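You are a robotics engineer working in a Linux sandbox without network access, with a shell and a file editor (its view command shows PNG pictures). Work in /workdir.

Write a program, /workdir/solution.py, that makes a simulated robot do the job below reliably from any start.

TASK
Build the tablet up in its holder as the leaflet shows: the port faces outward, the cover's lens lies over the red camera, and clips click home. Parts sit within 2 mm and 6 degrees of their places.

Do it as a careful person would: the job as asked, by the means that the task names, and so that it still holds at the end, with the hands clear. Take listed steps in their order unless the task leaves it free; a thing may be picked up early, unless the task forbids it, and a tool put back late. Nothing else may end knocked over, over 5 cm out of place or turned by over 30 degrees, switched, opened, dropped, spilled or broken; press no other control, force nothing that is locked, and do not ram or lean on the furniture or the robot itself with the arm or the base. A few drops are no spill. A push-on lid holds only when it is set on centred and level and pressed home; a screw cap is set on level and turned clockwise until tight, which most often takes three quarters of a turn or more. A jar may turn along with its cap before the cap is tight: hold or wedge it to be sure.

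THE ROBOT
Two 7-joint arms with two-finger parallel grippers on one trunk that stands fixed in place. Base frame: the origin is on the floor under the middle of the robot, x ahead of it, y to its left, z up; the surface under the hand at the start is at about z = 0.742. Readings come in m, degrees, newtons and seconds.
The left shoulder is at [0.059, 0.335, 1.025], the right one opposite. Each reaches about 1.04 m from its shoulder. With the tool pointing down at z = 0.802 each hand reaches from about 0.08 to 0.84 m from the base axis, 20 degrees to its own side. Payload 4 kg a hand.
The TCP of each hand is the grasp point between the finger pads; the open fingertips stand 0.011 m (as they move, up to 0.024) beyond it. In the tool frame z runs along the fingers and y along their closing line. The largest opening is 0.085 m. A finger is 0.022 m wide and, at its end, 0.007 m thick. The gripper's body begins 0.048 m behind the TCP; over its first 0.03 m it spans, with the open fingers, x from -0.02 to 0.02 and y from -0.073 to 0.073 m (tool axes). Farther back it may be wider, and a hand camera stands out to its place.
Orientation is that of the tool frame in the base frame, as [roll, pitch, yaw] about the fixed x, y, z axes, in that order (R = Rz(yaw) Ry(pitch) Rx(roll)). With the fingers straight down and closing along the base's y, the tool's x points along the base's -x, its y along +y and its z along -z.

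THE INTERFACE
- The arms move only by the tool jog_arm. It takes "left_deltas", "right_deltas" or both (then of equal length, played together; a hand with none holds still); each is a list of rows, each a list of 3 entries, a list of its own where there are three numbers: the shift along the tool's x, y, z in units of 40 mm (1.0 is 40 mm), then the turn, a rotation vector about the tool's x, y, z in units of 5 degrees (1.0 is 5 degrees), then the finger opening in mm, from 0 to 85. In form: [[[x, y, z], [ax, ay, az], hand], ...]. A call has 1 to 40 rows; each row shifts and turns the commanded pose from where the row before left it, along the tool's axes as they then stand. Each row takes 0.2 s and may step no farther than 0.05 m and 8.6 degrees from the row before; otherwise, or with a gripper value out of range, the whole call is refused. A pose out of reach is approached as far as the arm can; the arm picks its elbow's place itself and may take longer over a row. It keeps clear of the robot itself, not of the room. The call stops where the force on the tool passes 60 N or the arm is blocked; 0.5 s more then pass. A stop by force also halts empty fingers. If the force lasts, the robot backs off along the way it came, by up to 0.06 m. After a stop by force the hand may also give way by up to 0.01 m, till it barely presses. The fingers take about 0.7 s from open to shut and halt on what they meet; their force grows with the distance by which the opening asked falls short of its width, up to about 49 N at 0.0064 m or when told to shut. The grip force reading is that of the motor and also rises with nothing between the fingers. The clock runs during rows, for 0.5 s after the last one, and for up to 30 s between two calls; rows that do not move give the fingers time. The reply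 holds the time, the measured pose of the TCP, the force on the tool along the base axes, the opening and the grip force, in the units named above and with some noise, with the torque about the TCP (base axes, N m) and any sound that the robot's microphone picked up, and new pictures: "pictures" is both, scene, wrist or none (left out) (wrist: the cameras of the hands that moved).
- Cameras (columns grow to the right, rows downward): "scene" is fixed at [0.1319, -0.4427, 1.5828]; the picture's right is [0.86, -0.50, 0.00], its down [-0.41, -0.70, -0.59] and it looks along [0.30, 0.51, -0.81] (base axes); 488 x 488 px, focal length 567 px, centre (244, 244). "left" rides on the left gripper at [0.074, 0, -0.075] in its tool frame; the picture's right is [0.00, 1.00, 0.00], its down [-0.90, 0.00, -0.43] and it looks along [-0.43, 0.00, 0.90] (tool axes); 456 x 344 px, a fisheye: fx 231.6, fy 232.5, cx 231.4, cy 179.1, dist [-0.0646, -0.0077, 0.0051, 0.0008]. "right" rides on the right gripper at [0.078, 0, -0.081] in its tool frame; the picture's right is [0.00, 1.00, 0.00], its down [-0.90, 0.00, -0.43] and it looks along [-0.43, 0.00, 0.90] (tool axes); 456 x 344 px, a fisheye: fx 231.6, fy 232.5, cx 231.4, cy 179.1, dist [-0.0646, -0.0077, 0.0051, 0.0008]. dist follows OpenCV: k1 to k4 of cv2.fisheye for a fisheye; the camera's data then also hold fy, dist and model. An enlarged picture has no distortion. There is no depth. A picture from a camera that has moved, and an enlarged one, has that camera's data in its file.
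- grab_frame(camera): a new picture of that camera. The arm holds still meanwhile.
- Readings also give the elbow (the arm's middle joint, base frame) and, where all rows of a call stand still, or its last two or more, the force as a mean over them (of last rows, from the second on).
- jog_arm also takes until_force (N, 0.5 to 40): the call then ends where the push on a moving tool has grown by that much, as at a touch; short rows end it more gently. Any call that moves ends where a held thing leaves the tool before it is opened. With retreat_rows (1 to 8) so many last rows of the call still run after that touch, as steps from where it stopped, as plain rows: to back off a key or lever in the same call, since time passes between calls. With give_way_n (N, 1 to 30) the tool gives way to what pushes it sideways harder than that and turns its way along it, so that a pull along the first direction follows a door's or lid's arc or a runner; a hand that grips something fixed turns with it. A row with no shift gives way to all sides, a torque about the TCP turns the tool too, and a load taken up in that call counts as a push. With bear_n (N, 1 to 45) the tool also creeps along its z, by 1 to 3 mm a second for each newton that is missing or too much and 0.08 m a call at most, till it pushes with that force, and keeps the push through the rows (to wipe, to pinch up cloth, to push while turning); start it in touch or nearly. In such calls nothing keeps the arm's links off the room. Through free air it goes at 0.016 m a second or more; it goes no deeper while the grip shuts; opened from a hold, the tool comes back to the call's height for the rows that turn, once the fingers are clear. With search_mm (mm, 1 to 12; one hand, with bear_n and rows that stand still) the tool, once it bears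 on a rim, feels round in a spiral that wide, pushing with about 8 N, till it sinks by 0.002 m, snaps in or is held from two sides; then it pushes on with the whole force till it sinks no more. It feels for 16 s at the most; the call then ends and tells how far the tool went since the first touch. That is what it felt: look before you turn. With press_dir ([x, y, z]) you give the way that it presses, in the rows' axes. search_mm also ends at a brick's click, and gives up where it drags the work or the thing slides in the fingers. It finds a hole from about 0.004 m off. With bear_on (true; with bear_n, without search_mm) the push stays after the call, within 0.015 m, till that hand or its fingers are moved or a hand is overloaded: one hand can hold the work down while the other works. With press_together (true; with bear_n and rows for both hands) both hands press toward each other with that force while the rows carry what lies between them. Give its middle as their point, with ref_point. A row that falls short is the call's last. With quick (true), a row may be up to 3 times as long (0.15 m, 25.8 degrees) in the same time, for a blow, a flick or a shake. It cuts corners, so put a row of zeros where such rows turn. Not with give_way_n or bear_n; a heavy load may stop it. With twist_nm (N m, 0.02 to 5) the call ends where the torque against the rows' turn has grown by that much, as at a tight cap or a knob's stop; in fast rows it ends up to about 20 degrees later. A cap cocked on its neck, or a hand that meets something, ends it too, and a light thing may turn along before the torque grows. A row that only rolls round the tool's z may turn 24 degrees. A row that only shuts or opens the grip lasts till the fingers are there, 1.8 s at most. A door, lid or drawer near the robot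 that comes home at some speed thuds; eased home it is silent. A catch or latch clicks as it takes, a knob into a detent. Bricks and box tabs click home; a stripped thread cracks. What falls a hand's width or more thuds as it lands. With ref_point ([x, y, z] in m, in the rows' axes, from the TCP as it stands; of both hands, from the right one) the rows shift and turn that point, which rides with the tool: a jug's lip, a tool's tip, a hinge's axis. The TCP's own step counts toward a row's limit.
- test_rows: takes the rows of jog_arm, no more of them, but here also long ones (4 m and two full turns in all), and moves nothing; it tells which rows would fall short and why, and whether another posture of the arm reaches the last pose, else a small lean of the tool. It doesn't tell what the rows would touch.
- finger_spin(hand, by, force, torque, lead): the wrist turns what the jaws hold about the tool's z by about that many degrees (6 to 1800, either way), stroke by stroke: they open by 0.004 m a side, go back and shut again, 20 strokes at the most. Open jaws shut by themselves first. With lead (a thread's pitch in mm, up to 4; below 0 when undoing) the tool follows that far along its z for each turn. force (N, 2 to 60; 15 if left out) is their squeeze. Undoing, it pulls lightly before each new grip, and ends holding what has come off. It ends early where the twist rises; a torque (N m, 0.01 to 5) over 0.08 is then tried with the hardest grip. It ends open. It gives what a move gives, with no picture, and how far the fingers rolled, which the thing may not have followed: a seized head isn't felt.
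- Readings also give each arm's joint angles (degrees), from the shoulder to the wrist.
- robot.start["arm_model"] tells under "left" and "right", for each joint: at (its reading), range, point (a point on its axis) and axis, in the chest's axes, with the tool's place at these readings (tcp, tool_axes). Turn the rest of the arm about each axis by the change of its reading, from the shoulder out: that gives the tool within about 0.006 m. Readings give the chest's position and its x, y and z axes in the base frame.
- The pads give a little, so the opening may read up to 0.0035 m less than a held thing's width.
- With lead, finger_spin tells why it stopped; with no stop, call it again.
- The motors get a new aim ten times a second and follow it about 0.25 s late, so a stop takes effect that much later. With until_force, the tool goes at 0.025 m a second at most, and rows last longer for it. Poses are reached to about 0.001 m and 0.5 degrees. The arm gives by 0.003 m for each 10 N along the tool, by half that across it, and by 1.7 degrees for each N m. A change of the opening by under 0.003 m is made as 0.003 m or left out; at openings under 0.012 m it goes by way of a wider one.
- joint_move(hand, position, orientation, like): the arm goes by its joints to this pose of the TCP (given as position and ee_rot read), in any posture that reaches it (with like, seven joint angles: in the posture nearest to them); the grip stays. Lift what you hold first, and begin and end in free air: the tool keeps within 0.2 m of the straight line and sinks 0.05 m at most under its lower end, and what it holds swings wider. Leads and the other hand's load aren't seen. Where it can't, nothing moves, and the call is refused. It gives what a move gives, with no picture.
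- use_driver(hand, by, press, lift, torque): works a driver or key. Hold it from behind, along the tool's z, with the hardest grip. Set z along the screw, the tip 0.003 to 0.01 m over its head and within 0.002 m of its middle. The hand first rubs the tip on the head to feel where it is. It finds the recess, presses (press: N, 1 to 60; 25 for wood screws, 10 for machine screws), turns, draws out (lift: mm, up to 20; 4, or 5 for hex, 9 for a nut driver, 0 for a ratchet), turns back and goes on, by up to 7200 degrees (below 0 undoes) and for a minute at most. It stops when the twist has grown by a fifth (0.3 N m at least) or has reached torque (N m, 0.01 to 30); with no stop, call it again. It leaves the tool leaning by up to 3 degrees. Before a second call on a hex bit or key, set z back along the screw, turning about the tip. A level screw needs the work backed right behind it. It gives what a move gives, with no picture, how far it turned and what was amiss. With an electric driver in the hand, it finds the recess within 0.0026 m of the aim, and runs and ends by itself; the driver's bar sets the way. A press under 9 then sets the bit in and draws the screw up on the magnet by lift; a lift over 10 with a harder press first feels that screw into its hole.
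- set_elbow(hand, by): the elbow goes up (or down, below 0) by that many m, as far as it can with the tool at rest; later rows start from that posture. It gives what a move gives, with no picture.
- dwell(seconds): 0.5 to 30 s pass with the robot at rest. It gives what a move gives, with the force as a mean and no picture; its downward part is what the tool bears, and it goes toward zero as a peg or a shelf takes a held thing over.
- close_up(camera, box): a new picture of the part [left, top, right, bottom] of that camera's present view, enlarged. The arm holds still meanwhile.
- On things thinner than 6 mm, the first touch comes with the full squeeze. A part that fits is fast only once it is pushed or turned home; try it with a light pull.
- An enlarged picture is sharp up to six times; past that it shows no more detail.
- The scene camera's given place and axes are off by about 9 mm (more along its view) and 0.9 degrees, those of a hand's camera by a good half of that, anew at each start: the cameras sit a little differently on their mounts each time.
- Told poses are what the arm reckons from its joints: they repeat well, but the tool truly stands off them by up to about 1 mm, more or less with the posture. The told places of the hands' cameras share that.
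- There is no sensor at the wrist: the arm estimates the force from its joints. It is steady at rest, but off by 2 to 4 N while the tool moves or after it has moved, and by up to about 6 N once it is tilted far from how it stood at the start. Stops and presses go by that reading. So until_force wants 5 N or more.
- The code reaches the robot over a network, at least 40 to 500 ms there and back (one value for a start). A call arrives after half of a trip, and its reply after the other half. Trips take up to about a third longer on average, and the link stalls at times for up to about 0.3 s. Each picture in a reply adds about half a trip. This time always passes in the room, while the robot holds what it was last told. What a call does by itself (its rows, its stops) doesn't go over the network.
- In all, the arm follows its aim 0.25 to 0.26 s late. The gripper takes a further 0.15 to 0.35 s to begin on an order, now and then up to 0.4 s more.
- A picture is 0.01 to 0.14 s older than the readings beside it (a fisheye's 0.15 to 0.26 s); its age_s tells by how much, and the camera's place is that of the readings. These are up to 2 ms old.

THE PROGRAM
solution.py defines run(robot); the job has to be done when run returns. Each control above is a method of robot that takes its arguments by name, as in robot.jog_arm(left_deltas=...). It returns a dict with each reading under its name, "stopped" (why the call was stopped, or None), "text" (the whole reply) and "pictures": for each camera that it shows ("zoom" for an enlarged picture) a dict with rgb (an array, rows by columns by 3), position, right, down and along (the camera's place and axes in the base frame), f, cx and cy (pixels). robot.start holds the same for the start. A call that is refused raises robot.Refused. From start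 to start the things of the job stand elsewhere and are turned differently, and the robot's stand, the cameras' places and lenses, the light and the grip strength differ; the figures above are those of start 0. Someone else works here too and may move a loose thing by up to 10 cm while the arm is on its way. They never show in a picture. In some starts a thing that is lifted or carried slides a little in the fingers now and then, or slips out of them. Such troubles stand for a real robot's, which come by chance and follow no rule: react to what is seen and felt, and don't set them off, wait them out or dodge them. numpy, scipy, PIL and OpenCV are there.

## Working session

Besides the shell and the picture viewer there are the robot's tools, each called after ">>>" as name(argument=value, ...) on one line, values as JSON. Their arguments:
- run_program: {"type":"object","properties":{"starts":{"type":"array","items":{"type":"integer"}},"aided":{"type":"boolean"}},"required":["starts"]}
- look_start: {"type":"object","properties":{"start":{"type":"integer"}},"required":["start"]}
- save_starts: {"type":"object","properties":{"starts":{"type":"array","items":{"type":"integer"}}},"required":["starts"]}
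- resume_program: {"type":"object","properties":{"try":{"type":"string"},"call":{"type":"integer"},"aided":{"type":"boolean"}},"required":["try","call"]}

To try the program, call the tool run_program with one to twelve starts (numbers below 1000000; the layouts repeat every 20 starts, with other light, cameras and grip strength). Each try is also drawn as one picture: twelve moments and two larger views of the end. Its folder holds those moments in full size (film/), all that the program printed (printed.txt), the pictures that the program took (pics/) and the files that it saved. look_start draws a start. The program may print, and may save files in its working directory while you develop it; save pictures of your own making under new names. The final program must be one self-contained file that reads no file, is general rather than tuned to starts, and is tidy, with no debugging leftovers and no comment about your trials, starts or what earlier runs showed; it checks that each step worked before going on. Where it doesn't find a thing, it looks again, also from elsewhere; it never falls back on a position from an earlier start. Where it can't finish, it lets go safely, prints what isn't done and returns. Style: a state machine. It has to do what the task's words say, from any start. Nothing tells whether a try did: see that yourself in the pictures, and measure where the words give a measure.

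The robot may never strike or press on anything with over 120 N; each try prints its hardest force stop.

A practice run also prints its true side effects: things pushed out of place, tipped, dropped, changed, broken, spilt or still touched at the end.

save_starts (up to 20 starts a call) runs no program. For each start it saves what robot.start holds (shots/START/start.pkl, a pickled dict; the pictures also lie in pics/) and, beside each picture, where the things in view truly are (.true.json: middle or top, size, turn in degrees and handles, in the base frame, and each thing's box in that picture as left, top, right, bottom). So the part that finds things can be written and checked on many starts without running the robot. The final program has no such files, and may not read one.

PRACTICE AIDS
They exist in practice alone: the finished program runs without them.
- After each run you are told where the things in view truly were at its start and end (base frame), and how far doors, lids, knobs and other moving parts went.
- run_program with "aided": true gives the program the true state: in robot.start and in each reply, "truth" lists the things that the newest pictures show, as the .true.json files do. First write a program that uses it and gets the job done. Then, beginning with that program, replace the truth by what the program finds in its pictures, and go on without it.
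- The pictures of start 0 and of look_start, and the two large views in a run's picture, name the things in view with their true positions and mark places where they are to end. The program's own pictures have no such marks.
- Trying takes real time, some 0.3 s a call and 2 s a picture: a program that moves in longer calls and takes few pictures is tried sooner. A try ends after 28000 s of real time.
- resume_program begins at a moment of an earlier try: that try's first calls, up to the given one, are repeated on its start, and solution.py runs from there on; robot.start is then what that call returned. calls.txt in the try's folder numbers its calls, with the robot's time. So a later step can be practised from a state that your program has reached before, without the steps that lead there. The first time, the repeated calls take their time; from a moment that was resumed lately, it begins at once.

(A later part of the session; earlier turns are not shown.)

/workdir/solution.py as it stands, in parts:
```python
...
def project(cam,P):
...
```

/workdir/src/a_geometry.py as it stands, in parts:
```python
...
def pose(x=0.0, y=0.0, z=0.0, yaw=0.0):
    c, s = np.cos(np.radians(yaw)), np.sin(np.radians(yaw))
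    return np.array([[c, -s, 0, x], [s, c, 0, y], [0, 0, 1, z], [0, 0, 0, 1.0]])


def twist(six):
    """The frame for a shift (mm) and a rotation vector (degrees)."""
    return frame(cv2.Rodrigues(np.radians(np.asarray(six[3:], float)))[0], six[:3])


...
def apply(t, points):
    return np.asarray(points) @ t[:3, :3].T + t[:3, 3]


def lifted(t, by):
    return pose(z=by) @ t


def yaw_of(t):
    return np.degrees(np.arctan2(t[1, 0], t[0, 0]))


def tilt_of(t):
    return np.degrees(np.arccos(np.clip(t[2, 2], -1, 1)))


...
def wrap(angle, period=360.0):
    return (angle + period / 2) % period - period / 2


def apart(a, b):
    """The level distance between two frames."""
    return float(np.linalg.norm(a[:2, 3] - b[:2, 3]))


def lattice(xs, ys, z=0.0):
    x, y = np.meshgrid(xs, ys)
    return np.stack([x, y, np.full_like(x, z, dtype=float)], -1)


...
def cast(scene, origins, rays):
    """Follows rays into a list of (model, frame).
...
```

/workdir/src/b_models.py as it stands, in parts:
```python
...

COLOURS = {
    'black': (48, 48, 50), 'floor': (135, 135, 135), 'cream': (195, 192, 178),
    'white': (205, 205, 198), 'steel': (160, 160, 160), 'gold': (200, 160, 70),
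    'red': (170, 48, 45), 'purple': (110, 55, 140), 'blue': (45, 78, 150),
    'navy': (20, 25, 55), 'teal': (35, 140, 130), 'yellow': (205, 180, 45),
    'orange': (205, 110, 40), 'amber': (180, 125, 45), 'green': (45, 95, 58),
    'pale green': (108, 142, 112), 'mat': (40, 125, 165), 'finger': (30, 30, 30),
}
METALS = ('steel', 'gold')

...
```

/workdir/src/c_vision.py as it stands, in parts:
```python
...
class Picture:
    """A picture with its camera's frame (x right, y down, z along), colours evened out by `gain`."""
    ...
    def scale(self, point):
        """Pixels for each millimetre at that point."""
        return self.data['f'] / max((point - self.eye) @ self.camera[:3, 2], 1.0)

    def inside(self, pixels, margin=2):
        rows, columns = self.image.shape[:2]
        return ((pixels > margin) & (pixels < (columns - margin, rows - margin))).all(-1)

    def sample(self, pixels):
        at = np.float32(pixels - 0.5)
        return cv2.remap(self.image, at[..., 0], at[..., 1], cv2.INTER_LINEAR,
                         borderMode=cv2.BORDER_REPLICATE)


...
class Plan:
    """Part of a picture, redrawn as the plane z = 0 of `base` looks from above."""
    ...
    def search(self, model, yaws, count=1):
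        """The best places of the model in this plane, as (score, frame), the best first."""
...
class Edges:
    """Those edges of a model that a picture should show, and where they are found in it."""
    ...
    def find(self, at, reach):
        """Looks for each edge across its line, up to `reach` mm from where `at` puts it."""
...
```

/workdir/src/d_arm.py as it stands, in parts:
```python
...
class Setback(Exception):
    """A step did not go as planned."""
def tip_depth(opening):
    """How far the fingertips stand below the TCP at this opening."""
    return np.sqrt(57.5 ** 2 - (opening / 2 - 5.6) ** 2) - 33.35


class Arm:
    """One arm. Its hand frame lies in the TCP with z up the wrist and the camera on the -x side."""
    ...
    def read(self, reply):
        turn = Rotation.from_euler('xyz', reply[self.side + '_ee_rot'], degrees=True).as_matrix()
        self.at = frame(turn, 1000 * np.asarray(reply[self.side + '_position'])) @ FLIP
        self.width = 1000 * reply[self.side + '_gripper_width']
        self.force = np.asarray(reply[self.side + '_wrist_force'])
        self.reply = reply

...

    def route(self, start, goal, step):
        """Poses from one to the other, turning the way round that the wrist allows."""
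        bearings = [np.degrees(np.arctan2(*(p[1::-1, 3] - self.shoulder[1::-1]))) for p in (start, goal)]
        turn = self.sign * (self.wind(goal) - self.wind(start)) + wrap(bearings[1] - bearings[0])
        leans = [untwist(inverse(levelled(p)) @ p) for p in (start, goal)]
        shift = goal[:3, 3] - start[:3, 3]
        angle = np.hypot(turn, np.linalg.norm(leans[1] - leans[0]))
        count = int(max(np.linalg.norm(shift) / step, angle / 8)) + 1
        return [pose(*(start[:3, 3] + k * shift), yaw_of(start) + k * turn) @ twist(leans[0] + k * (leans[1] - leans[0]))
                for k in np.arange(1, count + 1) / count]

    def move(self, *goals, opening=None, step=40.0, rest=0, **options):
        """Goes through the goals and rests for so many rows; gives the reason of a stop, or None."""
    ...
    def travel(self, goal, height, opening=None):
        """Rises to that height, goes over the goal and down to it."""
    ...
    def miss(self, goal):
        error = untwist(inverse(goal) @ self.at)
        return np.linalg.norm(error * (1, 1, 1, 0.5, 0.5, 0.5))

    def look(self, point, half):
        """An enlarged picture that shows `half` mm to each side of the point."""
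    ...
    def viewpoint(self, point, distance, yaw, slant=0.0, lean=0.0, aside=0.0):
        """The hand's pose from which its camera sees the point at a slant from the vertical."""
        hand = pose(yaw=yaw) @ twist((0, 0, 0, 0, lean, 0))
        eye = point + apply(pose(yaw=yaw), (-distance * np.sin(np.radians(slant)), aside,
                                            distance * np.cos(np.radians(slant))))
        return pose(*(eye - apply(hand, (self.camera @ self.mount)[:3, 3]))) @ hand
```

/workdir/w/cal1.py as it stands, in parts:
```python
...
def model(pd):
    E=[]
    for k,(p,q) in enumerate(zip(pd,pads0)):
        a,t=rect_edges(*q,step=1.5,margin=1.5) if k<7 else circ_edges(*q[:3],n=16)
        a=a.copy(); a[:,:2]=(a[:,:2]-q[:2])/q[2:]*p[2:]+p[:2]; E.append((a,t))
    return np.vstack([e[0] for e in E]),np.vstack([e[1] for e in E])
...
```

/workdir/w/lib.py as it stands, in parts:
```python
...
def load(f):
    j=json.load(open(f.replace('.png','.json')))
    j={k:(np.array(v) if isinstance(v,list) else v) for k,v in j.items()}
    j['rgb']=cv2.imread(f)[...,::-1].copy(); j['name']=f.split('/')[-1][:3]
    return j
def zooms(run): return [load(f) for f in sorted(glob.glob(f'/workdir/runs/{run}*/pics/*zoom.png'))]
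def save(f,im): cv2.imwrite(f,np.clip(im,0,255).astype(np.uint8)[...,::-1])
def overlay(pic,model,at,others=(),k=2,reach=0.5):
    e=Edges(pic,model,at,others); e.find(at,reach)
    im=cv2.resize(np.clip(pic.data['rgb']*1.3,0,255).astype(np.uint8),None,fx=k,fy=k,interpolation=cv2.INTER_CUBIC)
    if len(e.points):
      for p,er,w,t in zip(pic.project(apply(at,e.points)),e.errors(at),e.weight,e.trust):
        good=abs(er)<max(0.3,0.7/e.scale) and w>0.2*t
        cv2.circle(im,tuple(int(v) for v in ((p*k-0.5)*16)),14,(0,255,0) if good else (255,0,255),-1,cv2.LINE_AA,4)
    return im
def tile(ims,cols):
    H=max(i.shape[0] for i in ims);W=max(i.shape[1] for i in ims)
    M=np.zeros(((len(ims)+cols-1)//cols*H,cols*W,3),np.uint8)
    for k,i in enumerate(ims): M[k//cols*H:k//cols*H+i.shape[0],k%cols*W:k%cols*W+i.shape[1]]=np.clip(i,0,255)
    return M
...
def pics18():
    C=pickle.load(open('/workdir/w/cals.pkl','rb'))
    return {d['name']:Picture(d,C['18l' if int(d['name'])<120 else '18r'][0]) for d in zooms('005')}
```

```bash
cd /workdir; python3 - <<'EOF'
import re
s=open('src/d_arm.py').read()
s=s.replace('''    def route(self, start''','''    def nearest(self, at):
        """That pose, drawn towards the middle of the arm's range till it is reached."""
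        way = np.array([420.0, 250.0 * self.sign]) - at[:2, 3]
        tries = (pose(*(way * share)) @ at for share in np.linspace(0, 1, 41))
        return next((p for p in tries if self.reaches(p)), None)

    def route(self, start''')
s+='''
    def touch(self, goal, force=6):
        """Creeps towards the goal till something is met; tells whether something was."""
        return self.move(goal, step=1.0, until_force=force) is not None

    def park(self):
        home = pose(350, 500 * self.sign, 1050, 50 * self.sign)
        if self.miss(home) > 10:
            self.move(lifted(self.at, max(0.0, 900 - self.at[2, 3])), home)
'''
open('src/d_arm.py','w').write(s)
EOF
cat > src/e_setup.py <<'EOF'


# --------------------------------------------------------------- calibration

TABLE_Z = 742.0
FLOOR_RISE = 11.8
CRUISE = 850.0
CALIBRATION_VIEWS = [(240, 0, 12, 0, 0), (200, 0, 10, 0, 60), (200, 0, 10, 0, -60), (240, 0, 32, -20, 0),
                     (210, 90, 8, 0, 0), (170, 180, 10, 0, 0), (300, 180, 8, 0, 0)]


def spot_tablet(arm):
    """The tablet's rough frame, from high views."""
    for x, y in ((540, 0), (540, 150), (540, -150), (380, 0)):
        middle = pose(x, y, TABLE_Z + FLOOR_RISE)
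        arm.travel(arm.nearest(arm.viewpoint(middle[:3, 3], 380, 0, 12)), CRUISE, opening=85)
        picture = arm.look(middle[:3, 3], 230)
        _, rough = Plan(picture, middle, 250, 0.35).search(TABLET, range(0, 360, 4))[0]
        at, support = settle_on_tablet(picture, rough, range(-30, 31, 6), (-3, -1.5, 0, 1.5, 3))
        if support > 0.45:
            return pose(*at[:2, 3], middle[2, 3], yaw_of(at))
    raise Setback('the tablet was not found')


def settle_on_tablet(picture, guess, depths, yaws):
    """Where the tablet seems to be in a picture whose camera is only roughly known."""
    ray = (guess[:3, 3] - picture.eye) / (guess[2, 3] - picture.eye[2])
    found = [Plan(picture, pose(*(ray * depth)) @ guess, (135, 95), 0.6).search(TABLET, yaws)[0] for depth in depths]
    return fit([picture], TABLET, max(found, key=lambda f: f[0])[1], (5, 5, 5, 1, 1, 2),
               reaches=(2.4, 1.6, 1.0, 0.6, 0.5))


def calibrate(arm, guess):
    """Finds how the camera sits on the hand, and where this arm reckons the tablet to be."""
    views, unknowns, arm.tablet = [], np.zeros(10), guess

    def solve(height, doubt):
        def residuals(x):
            tablet = guess @ pose(*x[6:])
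            seen = [v.residuals(tablet, reach, v.picture.told @ twist(x[:6])) for v in views]
            return np.concatenate([*seen, x[:6] / (8, 8, 15, 1, 1, 1), [(tablet[2, 3] - height) / doubt]])

        for reach in (30, 3, 0.6):
            unknowns[:] = least_squares(residuals, unknowns).x
        arm.mount, arm.tablet = twist(unknowns[:6]), guess @ pose(*unknowns[6:])

    for distance, yaw, slant, lean, aside in CALIBRATION_VIEWS:
        middle = arm.tablet[:3, 3]
        arm.travel(arm.nearest(arm.viewpoint(middle, distance, yaw * arm.sign, slant, lean, aside)), CRUISE, opening=85)
        picture = arm.look(middle, 120)
        depths = (-5, 0, 5) if views else range(-30, 31, 6)
        at, support = settle_on_tablet(picture, arm.tablet, depths, (-1.5, 0, 1.5))
        if support > 0.5:
            views.append(Edges(picture, TABLET, at))
            views[-1].find(at, 0.6)
            solve(guess[2, 3], 3)
            floor = picture.sample(picture.project(apply(at, lattice(np.arange(-50, 51, 5), np.arange(-45, 15, 5)))))
            arm.gain = arm.gain * (np.array(COLOURS['floor']) / np.median(floor, (0, 1))) ** (1 / len(views))
        print('view', round(support, 2), unknowns, arm.gain)
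    if len(views) < 4:
        raise Setback(f'the {arm.side} camera could not be calibrated')
    bay = min((arm.tablet @ pose(x, -25) for x in (-33, 33)), key=lambda p: -arm.sign * p[1, 3])
    above = pose(*bay[:2, 3], bay[2, 3] + tip_depth(0) + 5)
    arm.travel(above, CRUISE, opening=0)
    if not arm.touch(lifted(above, -12)):
        raise Setback('the floor of the frame was not felt')
    height = arm.at[2, 3] - tip_depth(0)
    print('touch', height, arm.tablet[2, 3], arm.force)
    solve(height, 0.05)
    print('final', unknowns, [round(v.support(arm.tablet), 2) for v in views[-1:]])
    arm.move(lifted(arm.at, 60))
EOF
cat > w/x1.py <<'EOF'

import pickle, time
np.set_printoptions(suppress=True,precision=2,linewidth=160)
def run(robot):
    arms=[Arm(robot,s) for s in ('left','right')]
    out={}; guess=None
    for arm,other in (arms,arms[::-1]):
        other.park()
        t=time.process_time()
        if guess is None: guess=spot_tablet(arm); print('spot',guess[:3,3],yaw_of(guess),time.process_time()-t)
        calibrate(arm,guess); guess=arm.tablet
        print(arm.side,arm.tablet[:3,3],yaw_of(arm.tablet),time.process_time()-t)
        pics=[]
        for x,y in ((615,100),(615,300),(365,300),(365,100)):
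            P=np.array([x,y*arm.sign,746.])
            arm.travel(arm.nearest(arm.viewpoint(P,310,60*arm.sign if y>200 else 0,8)),CRUISE,opening=85)
            pics.append(arm.look(P,140).data)
        out[arm.side]=dict(mount=arm.mount,gain=arm.gain,tablet=arm.tablet,camera=arm.camera,survey=pics)
    pickle.dump(out,open('survey.pkl','wb'))
EOF
cat > w/mk.sh <<'EOF'
#!/bin/bash
cd /workdir; cat src/[a-z]_*.py $@ > solution.py; python3 -m pyflakes solution.py 2>/dev/null; python3 -c "import ast;ast.parse(open('/workdir/solution.py').read())"
EOF
chmod +x w/mk.sh; w/mk.sh w/x1.py; python3 -c "import pyflakes" ; grep -o '\[0\.7[0-9]*, 0\.7[0-9]*\] {' w/truth.txt | cut -d, -f1 | sort | uniq -c
```

```text
     25 [0.74
      1 [0.741
    281 [0.742
     13 [0.749Traceback (most recent call last):
  File "<string>", line 1, in <module>
    import pyflakes
ModuleNotFoundError: No module named 'pyflakes'
```

>>> run_program(starts=[3], aided=true)

```text
start 3: the program ran to its end; ended at 138 s after 54 calls; force stops 0; side effects: none; picture: runs/007_start3/film.png
truly, at the start (base frame, m): tablet speaker middle [0.375, -0.083, 0.745], turned -110.0 degrees; tablet speaker middle [0.587, 0.178, 0.745], turned -89.0 degrees; antenna block middle [0.292, 0.172, 0.745], turned 11.0 degrees; vibration motor middle [0.374, -0.149, 0.745], turned -88.0 degrees; charging port board middle [0.42, 0.061, 0.745], turned 128.0 degrees; large camera middle [0.351, 0.001, 0.746], turned 147.0 degrees; small camera middle [0.451, -0.092, 0.745], turned -142.0 degrees; tablet main board middle [0.44, -0.175, 0.751], turned -90.0 degrees; tablet battery middle [0.593, -0.127, 0.745], turned 162.0 degrees; tablet battery middle [0.688, -0.23, 0.743], turned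 -96.0 degrees; battery bridge middle [0.337, -0.24, 0.744], turned -164.0 degrees; battery bridge middle [0.302, -0.013, 0.744], turned 42.0 degrees; shield can middle [0.392, -0.197, 0.744], turned 147.0 degrees; card reader middle [0.493, -0.095, 0.744], turned 13.0 degrees; modem module middle [0.262, -0.056, 0.742], turned -10.0 degrees; tablet back cover middle [0.444, 0.229, 0.753], turned 4.0 degrees
truly, at the end (base frame, m): tablet speaker middle [0.375, -0.083, 0.745], turned -110.0 degrees; tablet speaker middle [0.587, 0.178, 0.745], turned -89.0 degrees; antenna block middle [0.292, 0.172, 0.745], turned 11.0 degrees; vibration motor middle [0.374, -0.149, 0.745], turned -88.0 degrees; charging port board middle [0.42, 0.061, 0.745], turned 128.0 degrees; large camera middle [0.351, 0.001, 0.746], turned 147.0 degrees; small camera middle [0.451, -0.092, 0.745], turned -142.0 degrees; tablet main board middle [0.44, -0.175, 0.751], turned -90.0 degrees; tablet battery middle [0.593, -0.127, 0.745], turned 162.0 degrees; tablet battery middle [0.688, -0.23, 0.743], turned -96.0 degrees; battery bridge middle [0.337, -0.24, 0.744], turned -164.0 degrees; battery bridge middle [0.302, -0.013, 0.744], turned 42.0 degrees; shield can middle [0.392, -0.197, 0.744], turned 147.0 degrees; card reader middle [0.493, -0.095, 0.744], turned 13.0 degrees; modem module middle [0.262, -0.056, 0.742], turned -10.0 degrees; tablet back cover middle [0.444, 0.229, 0.753], turned 4.0 degrees
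spot [516.07  40.11 753.8 ] -90.27828223065553 8.338684653
view 0.83 [-0.    0.12 -0.89 -0.03  0.08  0.04 -0.77 -0.37 -0.04 -0.02] [0.84 0.83 0.89]
view 0.71 [ 0.05 -1.24 -1.49 -0.02 -0.06  0.   -0.11 -1.89 -0.06 -0.03] [0.86 0.85 0.91]
view 0.75 [-8.14 -2.94 -2.96 -0.22  0.19 -0.21  7.24 -3.1   0.52  0.27] [0.86 0.85 0.91]
view 0.74 [-8.35  3.45  1.16 -0.21  0.19 -0.21  7.41  4.41 -0.45  0.27] [0.88 0.87 0.93]
view 0.85 [-1.22  3.13  1.13 -0.18  0.19 -0.17  0.25  3.99 -0.64  0.23] [0.87 0.86 0.93]
view 0.78 [-1.2   2.97  1.24 -0.19  0.17 -0.18  0.34  3.94 -0.74  0.23] [0.85 0.84 0.9 ]
view 0.87 [-1.13  3.08  1.3  -0.16  0.15 -0.18  0.35  3.93 -0.79  0.21] [0.83 0.82 0.88]
touch 754.0233453712347 753.0098672010295 [ 0.6 -0.1  1.9]
final [-1.08  3.46  0.42 -0.17  0.14 -0.19  0.34  3.91  0.17  0.21] [0.82]
left [519.97  39.74 753.97] -90.06891983348049 18.543829640000002
view 0.81 [ 0.    0.75 -5.57 -0.37 -0.28 -0.13 -4.65 -2.84 -0.25  0.21] [0.85 0.85 0.89]
view 0.72 [-0.08  1.48 -5.08 -0.43 -0.4  -0.   -4.13 -1.73 -0.23  0.04] [0.83 0.83 0.87]
view 0.73 [-1.81  3.55 -4.7  -0.58 -0.21 -0.12 -3.09  1.    0.28  0.23] [0.8  0.8  0.84]
view 0.73 [-0.58  2.5  -5.   -0.57 -0.23 -0.12 -4.13 -0.12  0.08  0.23] [0.82 0.82 0.86]
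view 0.86 [-4.7   2.89 -4.79 -0.51 -0.24 -0.11  0.01  0.1   0.05  0.23] [0.82 0.82 0.87]
view 0.76 [-4.7   3.08 -4.69 -0.46 -0.24 -0.11  0.    0.12  0.    0.22] [0.82 0.82 0.86]
view 0.86 [-4.48  3.2  -4.67 -0.43 -0.3  -0.12  0.05  0.1   0.02  0.21] [0.81 0.81 0.85]
touch 753.9233453712346 753.989450379677 [-0.1 -1.3  1.7]
final [-4.47  3.17 -4.61 -0.43 -0.3  -0.12  0.05  0.11 -0.04  0.21] [0.86]
right [520.08  39.7  753.93] -89.86240607952499 10.016498639000002
```

```bash
cd /workdir; ls runs/007_start3; python3 - <<'EOF'
import sys; sys.path.insert(0,'/workdir/w')
from lib import *
S=pickle.load(open('runs/007_start3/survey.pkl','rb'))
ims=[d['rgb']*S[h]['gain']*1.2 for h in S for d in S[h]['survey']]
save('w/a.png',cv2.resize(tile(ims,4),None,fx=0.8,fy=0.8,interpolation=cv2.INTER_AREA))
EOF
```

```text
calls.txt
film
film.png
pics
printed.txt
solution.py
survey.pkl
```

View /workdir/w/a.png

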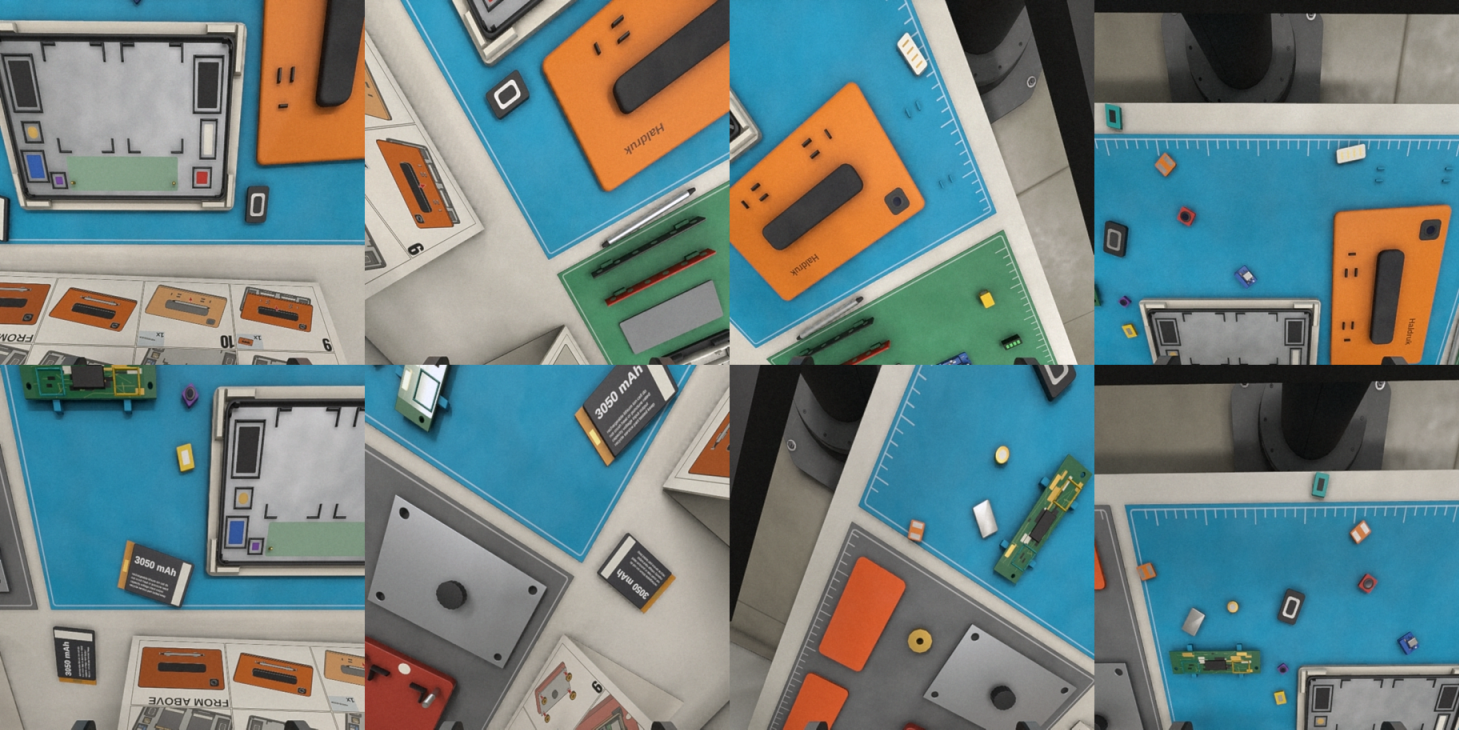

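```bash
cd /workdir; cat >> w/lib.py <<'EOF'
NAMES={'tablet speaker':'SPEAKER','antenna block':'ANTENNA','vibration motor':'MOTOR','charging port board':'PORT','large camera':'LARGE_CAMERA','small camera':'SMALL_CAMERA','tablet main board':'BOARD','tablet battery':'BATTERY','battery bridge':'BRIDGE','shield can':'SHIELD','card reader':'READER','modem module':'MODEM','tablet back cover':'COVER','tablet pen':'PEN'}
def truth(k):
    out={}
    for c in ('scene','left','right'):
        for t in json.load(open(f'/workdir/shots/{k%20}/pics/000_{c}.true.json'))['things']:
            if t['name'] in NAMES: out[(t['name'],tuple(t['centre']))]=t
    return [(NAMES[t['name']],pose(t['centre'][0]*1e3,t['centre'][1]*1e3,t['foot_top_z'][0]*1e3,t['yaw']),t['tilt']) for t in out.values()]
def colours(pic,model,at):
    g=lattice(np.arange(-model.size[0]/2,model.size[0]/2,0.4),np.arange(-model.size[1]/2,model.size[1]/2,0.4),model.face).reshape(-1,3)
    P=apply(at,g); idx,_,top=cast([(model,at)],pic.eye,P-pic.eye)
    px=pic.project(P); ok=pic.inside(px)&top&(idx>=0)
    col=np.concatenate([pic.sample(c[None])[0] for c in np.array_split(px,len(px)//30000+1)]); nm=np.array([s.colour for s in model.solids])[idx]
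    return {n:np.median(col[ok&(nm==n)],0) for n in set(nm[ok])}
EOF
cat > w/col.py <<'EOF'
from lib import *
P=pics18(); T=truth(18)
C=pickle.load(open('/workdir/w/cals.pkl','rb'))
for h,n in (('18l',0),('18r',47)):
    d=zooms('005')[n]; p=P[d['name']]
    fl=np.median(p.sample(p.project(apply(C[h][1],lattice(np.arange(-50,51,5),np.arange(-45,15,5))))),(0,1)); print(h,fl,{k:v*135/fl for k,v in colours(p,TABLET,C[h][1]).items()})
    for k in P:
        if (int(k)<120)==(h=='18l'): P[k]=Picture(P[k].data,C[h][0],135/fl)
sets=[('SPEAKER','051 054'),('SPEAKER','141 144'),('ANTENNA','056 059'),('MOTOR','061 064'),('PORT','066 069 071'),('SMALL_CAMERA','074 076'),('BATTERY','078 081 083'),('BATTERY','164 166 168'),('MODEM','086 088'),('LARGE_CAMERA','146 148'),('BOARD','150 153'),('BRIDGE','171 173 175'),('SHIELD','177 180 182'),('READER','184 186')]
ims=[]
for nm,ks in sets:
    ps=[P[k] for k in ks.split() if k in P]; m=globals()[nm]
    at=min([a for n,a,_ in T if n==nm],key=lambda a:np.linalg.norm(ps[0].project(a[:3,3])-228))
    t=time.time()
    sc,a=Plan(ps[0],lifted(pose(*at[:3,3]),m.face),m.size.max()/2+8,min(4,120/m.size.max())).search(m,range(0,m.period,5))[0]
    t1=time.time()
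    a,q=fit(ps,m,a,(3,3,2,3,3,5))
    print(nm,round(sc,2),round(q,2),'d',a[:3,3]-at[:3,3],round(wrap(yaw_of(a)-yaw_of(at),m.period),1),round(tilt_of(a),1),{str(k):v.round().tolist() for k,v in colours(ps[0],m,a).items()},round(t1-t,2),round(time.time()-t1,2))
    for p in ps[:2]:
        im=overlay(p,m,a,k=2); c=(p.project(apply(a,(0,0,3)))*2).astype(int); r=int(p.scale(a[:3,3])*2*(np.linalg.norm(m.size)/2+2))
        ims.append(cv2.resize(cv2.getRectSubPix(im,(2*r,2*r),tuple(map(float,c))),(250,250),interpolation=cv2.INTER_AREA))
save('a.png',tile(ims,6))
EOF
cd w; python3 col.py
```

```text
18l [141.64 135.96 125.3 ] {np.str_('pale green'): array([107.98, 133.22, 112.45], dtype=float32), np.str_('purple'): array([ 91.09,  67.6 , 114.95], dtype=float32), np.str_('blue'): array([ 44.55,  73.61, 130.17], dtype=float32), np.str_('red'): array([150.19,  58.12,  53.19], dtype=float32), np.str_('floor'): array([130.67, 130.89, 130.92], dtype=float32), np.str_('cream'): array([151.01, 146.81, 137.14], dtype=float32), np.str_('white'): array([185.56, 180.7 , 170.9 ], dtype=float32), np.str_('black'): array([53.06, 52.12, 51.06], dtype=float32), np.str_('gold'): array([149.28, 124.38,  78.44], dtype=float32)}
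18r [126.29 128.6  124.87] {np.str_('pale green'): array([106.29, 131.38, 111.07], dtype=float32), np.str_('purple'): array([ 87.5 ,  59.7 , 111.92], dtype=float32), np.str_('blue'): array([ 42.21,  71.53, 128.55], dtype=float32), np.str_('red'): array([148.96,  53.05,  47.85], dtype=float32), np.str_('floor'): array([129.82, 129.77, 129.69], dtype=float32), np.str_('cream'): array([152.9 , 147.65, 137.76], dtype=float32), np.str_('white'): array([187.18, 181.43, 171.2 ], dtype=float32), np.str_('black'): array([45.14, 44.93, 45.09], dtype=float32), np.str_('gold'): array([151.65, 125.04,  75.27], dtype=float32)}
SPEAKER 0.82 0.56 d [-0.37 -1.85 -1.8 ] 1.3 1.1 {'steel': [157.0, 154.0, 152.0], 'black': [53.0, 52.0, 52.0]} 0.63 0.06
SPEAKER 0.78 0.44 d [-0.28 -0.99 -0.2 ] 0.6 2.0 {'steel': [172.0, 168.0, 166.0], 'black': [60.0, 59.0, 59.0]} 0.64 0.06
ANTENNA 0.78 0.51 d [-0.2  -1.06 -0.48] 0.5 1.8 {'gold': [191.0, 154.0, 82.0], 'white': [192.0, 187.0, 176.0]} 0.5 0.04
MOTOR 0.71 0.47 d [ 0.08  0.5  -1.32] -0.8 2.2 {'steel': [156.0, 152.0, 149.0], 'gold': [174.0, 142.0, 76.0]} 0.02 0.05
PORT 0.51 0.32 d [-0.25 -1.25 -0.63] 0.3 0.8 {'steel': [156.0, 153.0, 151.0], 'blue': [49.0, 78.0, 135.0]} 1.0 0.07
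SMALL_CAMERA 0.64 0.3 d [ 0.43 -1.86 -1.63] 1.3 1.3 {'navy': [10.0, 14.0, 33.0], 'purple': [89.0, 61.0, 118.0], 'black': [50.0, 48.0, 50.0]} 0.11 0.04
BATTERY 0.5 0.47 d [ 0.2  -0.38 -1.49] 0.7 1.1 {'amber': [167.0, 122.0, 79.0], 'gold': [236.0, 212.0, 131.0], 'white': [165.0, 162.0, 154.0], 'black': [58.0, 58.0, 59.0]} 1.37 0.09
BATTERY 0.67 0.26 d [ 1.1  -1.89 -0.67] 1.4 0.8 {'amber': [159.0, 106.0, 41.0], 'gold': [141.0, 107.0, 51.0], 'white': [192.0, 187.0, 178.0], 'black': [60.0, 60.0, 62.0]} 1.43 0.09
MODEM 0.72 0.49 d [ 0.08 -1.36 -0.18] 0.9 1.7 {'teal': [50.0, 130.0, 127.0], 'black': [50.0, 49.0, 49.0]} 0.29 0.04
LARGE_CAMERA 0.62 0.39 d [-0.06 -1.53  0.48] 0.9 5.7 {'navy': [8.0, 13.0, 33.0], 'red': [154.0, 57.0, 53.0], 'black': [49.0, 46.0, 46.0]} 0.17 0.05
BOARD 0.1 0.5 d [ 0.88 -0.34  1.05] 0.9 0.6 {'yellow': [101.0, 99.0, 46.0], 'gold': [190.0, 151.0, 75.0], 'black': [46.0, 45.0, 45.0], 'green': [55.0, 90.0, 62.0]} 1.24 0.09
BRIDGE 0.75 0.45 d [ 0.39 -0.89  0.25] 1.4 0.7 {'steel': [162.0, 157.0, 153.0], 'orange': [198.0, 112.0, 51.0]} 0.31 0.06
SHIELD 0.79 0.66 d [ 1.46 -1.26 -1.56] 1.6 1.0 {'steel': [136.0, 133.0, 130.0]} 0.48 0.05
READER 0.81 0.62 d [ 0.95 -1.92 -0.24] 1.3 1.4 {'steel': [169.0, 165.0, 162.0], 'yellow': [196.0, 165.0, 51.0]} 0.3 0.03
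```

View /workdir/w/a.png

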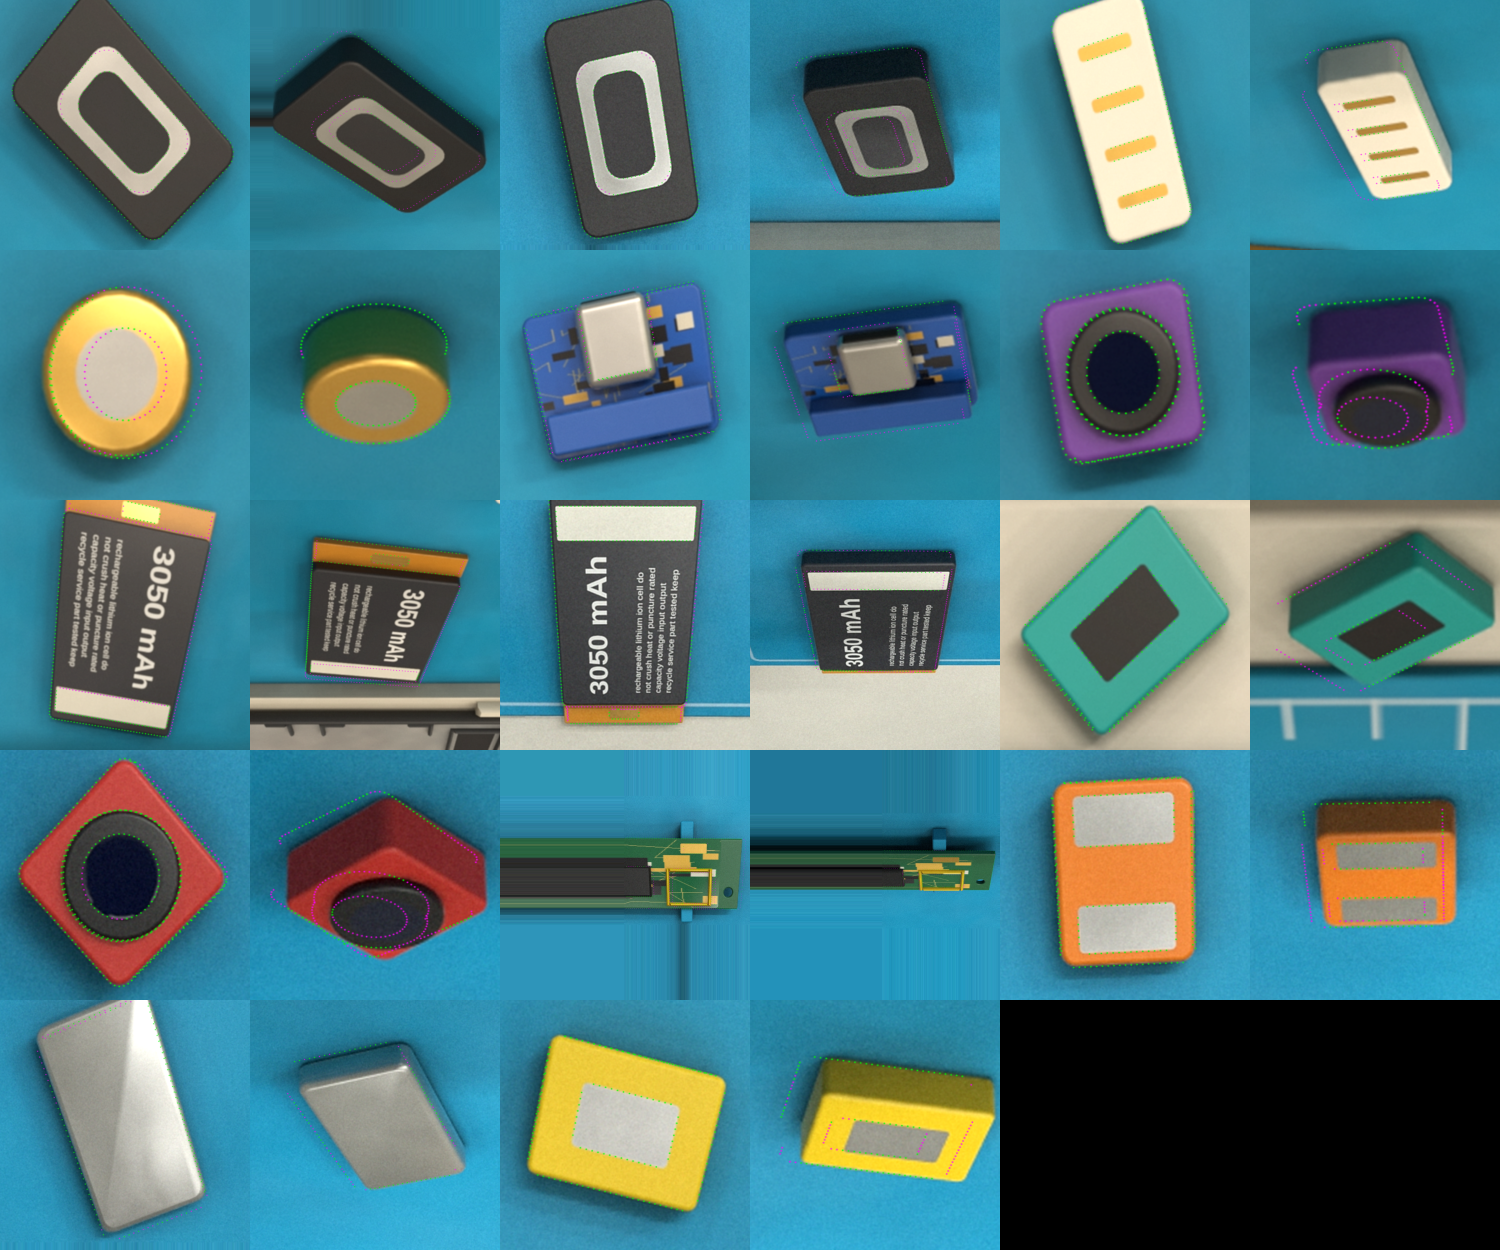

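```bash
cd /workdir; python3 - <<'EOF'
s=open('src/b_models.py').read()
a=s.index("COLOURS = {"); b=s.index("METALS")
s=s[:a]+'''COLOURS = {
    'black': (52, 51, 51), 'floor': (135, 135, 135), 'cream': (170, 165, 155),
    'white': (192, 187, 177), 'steel': (158, 155, 152), 'gold': (180, 145, 76),
    'red': (154, 55, 51), 'purple': (89, 61, 116), 'blue': (47, 76, 133),
    'navy': (10, 14, 33), 'teal': (48, 130, 127), 'yellow': (196, 165, 51),
    'orange': (198, 112, 48), 'amber': (160, 108, 48), 'green': (52, 92, 60),
    'pale green': (107, 132, 112), 'mat': (40, 125, 165), 'finger': (30, 30, 30),
}
'''+s[b:]
open('src/b_models.py','w').write(s)
EOF
cat > w/sv.py <<'EOF'
from lib import *
import sys
def survey(run):
    f=glob.glob(f'/workdir/runs/{run}*/survey.pkl')[0]; k=int(f.split('start')[1].split('/')[0])
    S=pickle.load(open(f,'rb'))
    return k,S,[Picture(d,S[h]['mount'],S[h]['gain']) for h in S for d in S[h]['survey']]
if __name__=='__main__':
  k,S,P=survey(sys.argv[1]); T=truth(k)
  plans={}
  for nm in NAMES.values():
    m=globals()[nm]; t=time.time(); found=[]
    den=1.4 if m.size.max()<40 else 0.8 if m.size.max()<150 else 0.5
    for i,p in enumerate(P):
        ray=p.camera[:3,:3]@np.array([(228-p.data['cx'])/p.data['f'],(228-p.data['cy'])/p.data['f'],1]); c=p.eye+ray*(747-p.eye[2])/ray[2]
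        pl=Plan(p,pose(*c[:2],742+m.face),150,den)
        step=min(15,np.degrees(3/den/m.size.max()*2))
        found+=pl.search(m,np.arange(0,m.period,step),2)
    found.sort(key=lambda f:-f[0]); keep=[]
    for f in found:
        if all(apart(f[1],g[1])>8 for g in keep): keep.append(f)
    print(nm,round(time.time()-t,1),[(round(s,2),*a[:2,3].round().tolist(),'T' if any(n==nm and apart(a,b)<4 for n,b,_ in T) else '') for s,a in keep[:5]])
EOF
cd w; python3 sv.py 007
```

```text
SPEAKER 4.9 [(0.79, 587.0, 178.0, 'T'), (0.76, 375.0, -83.0, 'T'), (0.38, 490.0, 119.0, ''), (0.38, 491.0, -43.0, ''), (0.32, 287.0, -333.0, '')]
ANTENNA 3.2 [(0.63, 292.0, 172.0, 'T'), (0.34, 529.0, 123.0, ''), (0.29, 391.0, -198.0, ''), (0.22, 657.0, -236.0, ''), (0.22, 659.0, -220.0, '')]
MOTOR 0.4 [(0.6, 374.0, -150.0, 'T'), (0.49, 492.0, -96.0, ''), (0.32, 304.0, -18.0, ''), (0.28, 728.0, 219.0, ''), (0.27, 299.0, -11.0, '')]
PORT 5.4 [(0.43, 420.0, 59.0, 'T'), (0.32, 553.0, -43.0, ''), (0.17, 289.0, 162.0, ''), (0.17, 287.0, 173.0, ''), (0.14, 494.0, -98.0, '')]
LARGE_CAMERA 1.0 [(0.31, 350.0, 0.0, 'T'), (0.08, 559.0, 115.0, ''), (0.07, 565.0, -23.0, ''), (0.07, 727.0, 222.0, ''), (0.06, 699.0, -75.0, '')]
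SMALL_CAMERA 1.0 [(0.32, 452.0, -93.0, 'T'), (0.16, 350.0, -1.0, ''), (0.16, 565.0, -23.0, ''), (0.14, 453.0, -300.0, ''), (0.14, 453.0, -390.0, '')]
BOARD 11.9 [(0.44, 443.0, -173.0, 'T'), (0.13, 512.0, 390.0, ''), (0.13, 513.0, 359.0, ''), (0.12, 441.0, -191.0, ''), (0.1, 332.0, 364.0, '')]
BATTERY 5.8 [(0.69, 593.0, -127.0, 'T'), (0.67, 687.0, -232.0, 'T'), (0.14, 475.0, 137.0, ''), (0.13, 229.0, 114.0, ''), (0.13, 228.0, -117.0, '')]
BRIDGE 2.0 [(0.51, 302.0, -14.0, 'T'), (0.43, 337.0, -241.0, 'T'), (0.17, 524.0, -40.0, ''), (0.16, 726.0, 223.0, ''), (0.15, 688.0, 174.0, '')]
SHIELD 3.4 [(0.86, 392.0, -198.0, 'T'), (0.85, 529.0, 123.0, ''), (0.59, 583.0, 177.0, ''), (0.56, 440.0, 338.0, ''), (0.55, 379.0, -84.0, '')]
READER 2.0 [(0.65, 493.0, -96.0, 'T'), (0.12, 304.0, -18.0, ''), (0.12, 299.0, -11.0, ''), (0.12, 335.0, -236.0, ''), (0.11, 524.0, -42.0, '')]
MODEM 2.0 [(0.53, 262.0, -57.0, 'T'), (0.19, 451.0, -93.0, ''), (0.13, 587.0, 178.0, ''), (0.13, 602.0, 176.0, ''), (0.13, 305.0, -18.0, '')]
COVER 14.8 [(0.46, 444.0, 228.0, 'T'), (0.11, 523.0, 229.0, ''), (0.11, 370.0, 224.0, ''), (0.07, 370.0, -370.0, ''), (0.07, 290.0, -356.0, '')]
PEN 3.7 [(0.78, 513.0, 342.0, ''), (0.71, 529.0, -68.0, ''), (0.7, 587.0, 72.0, ''), (0.6, 455.0, 46.0, ''), (0.59, 627.0, -351.0, '')]
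```

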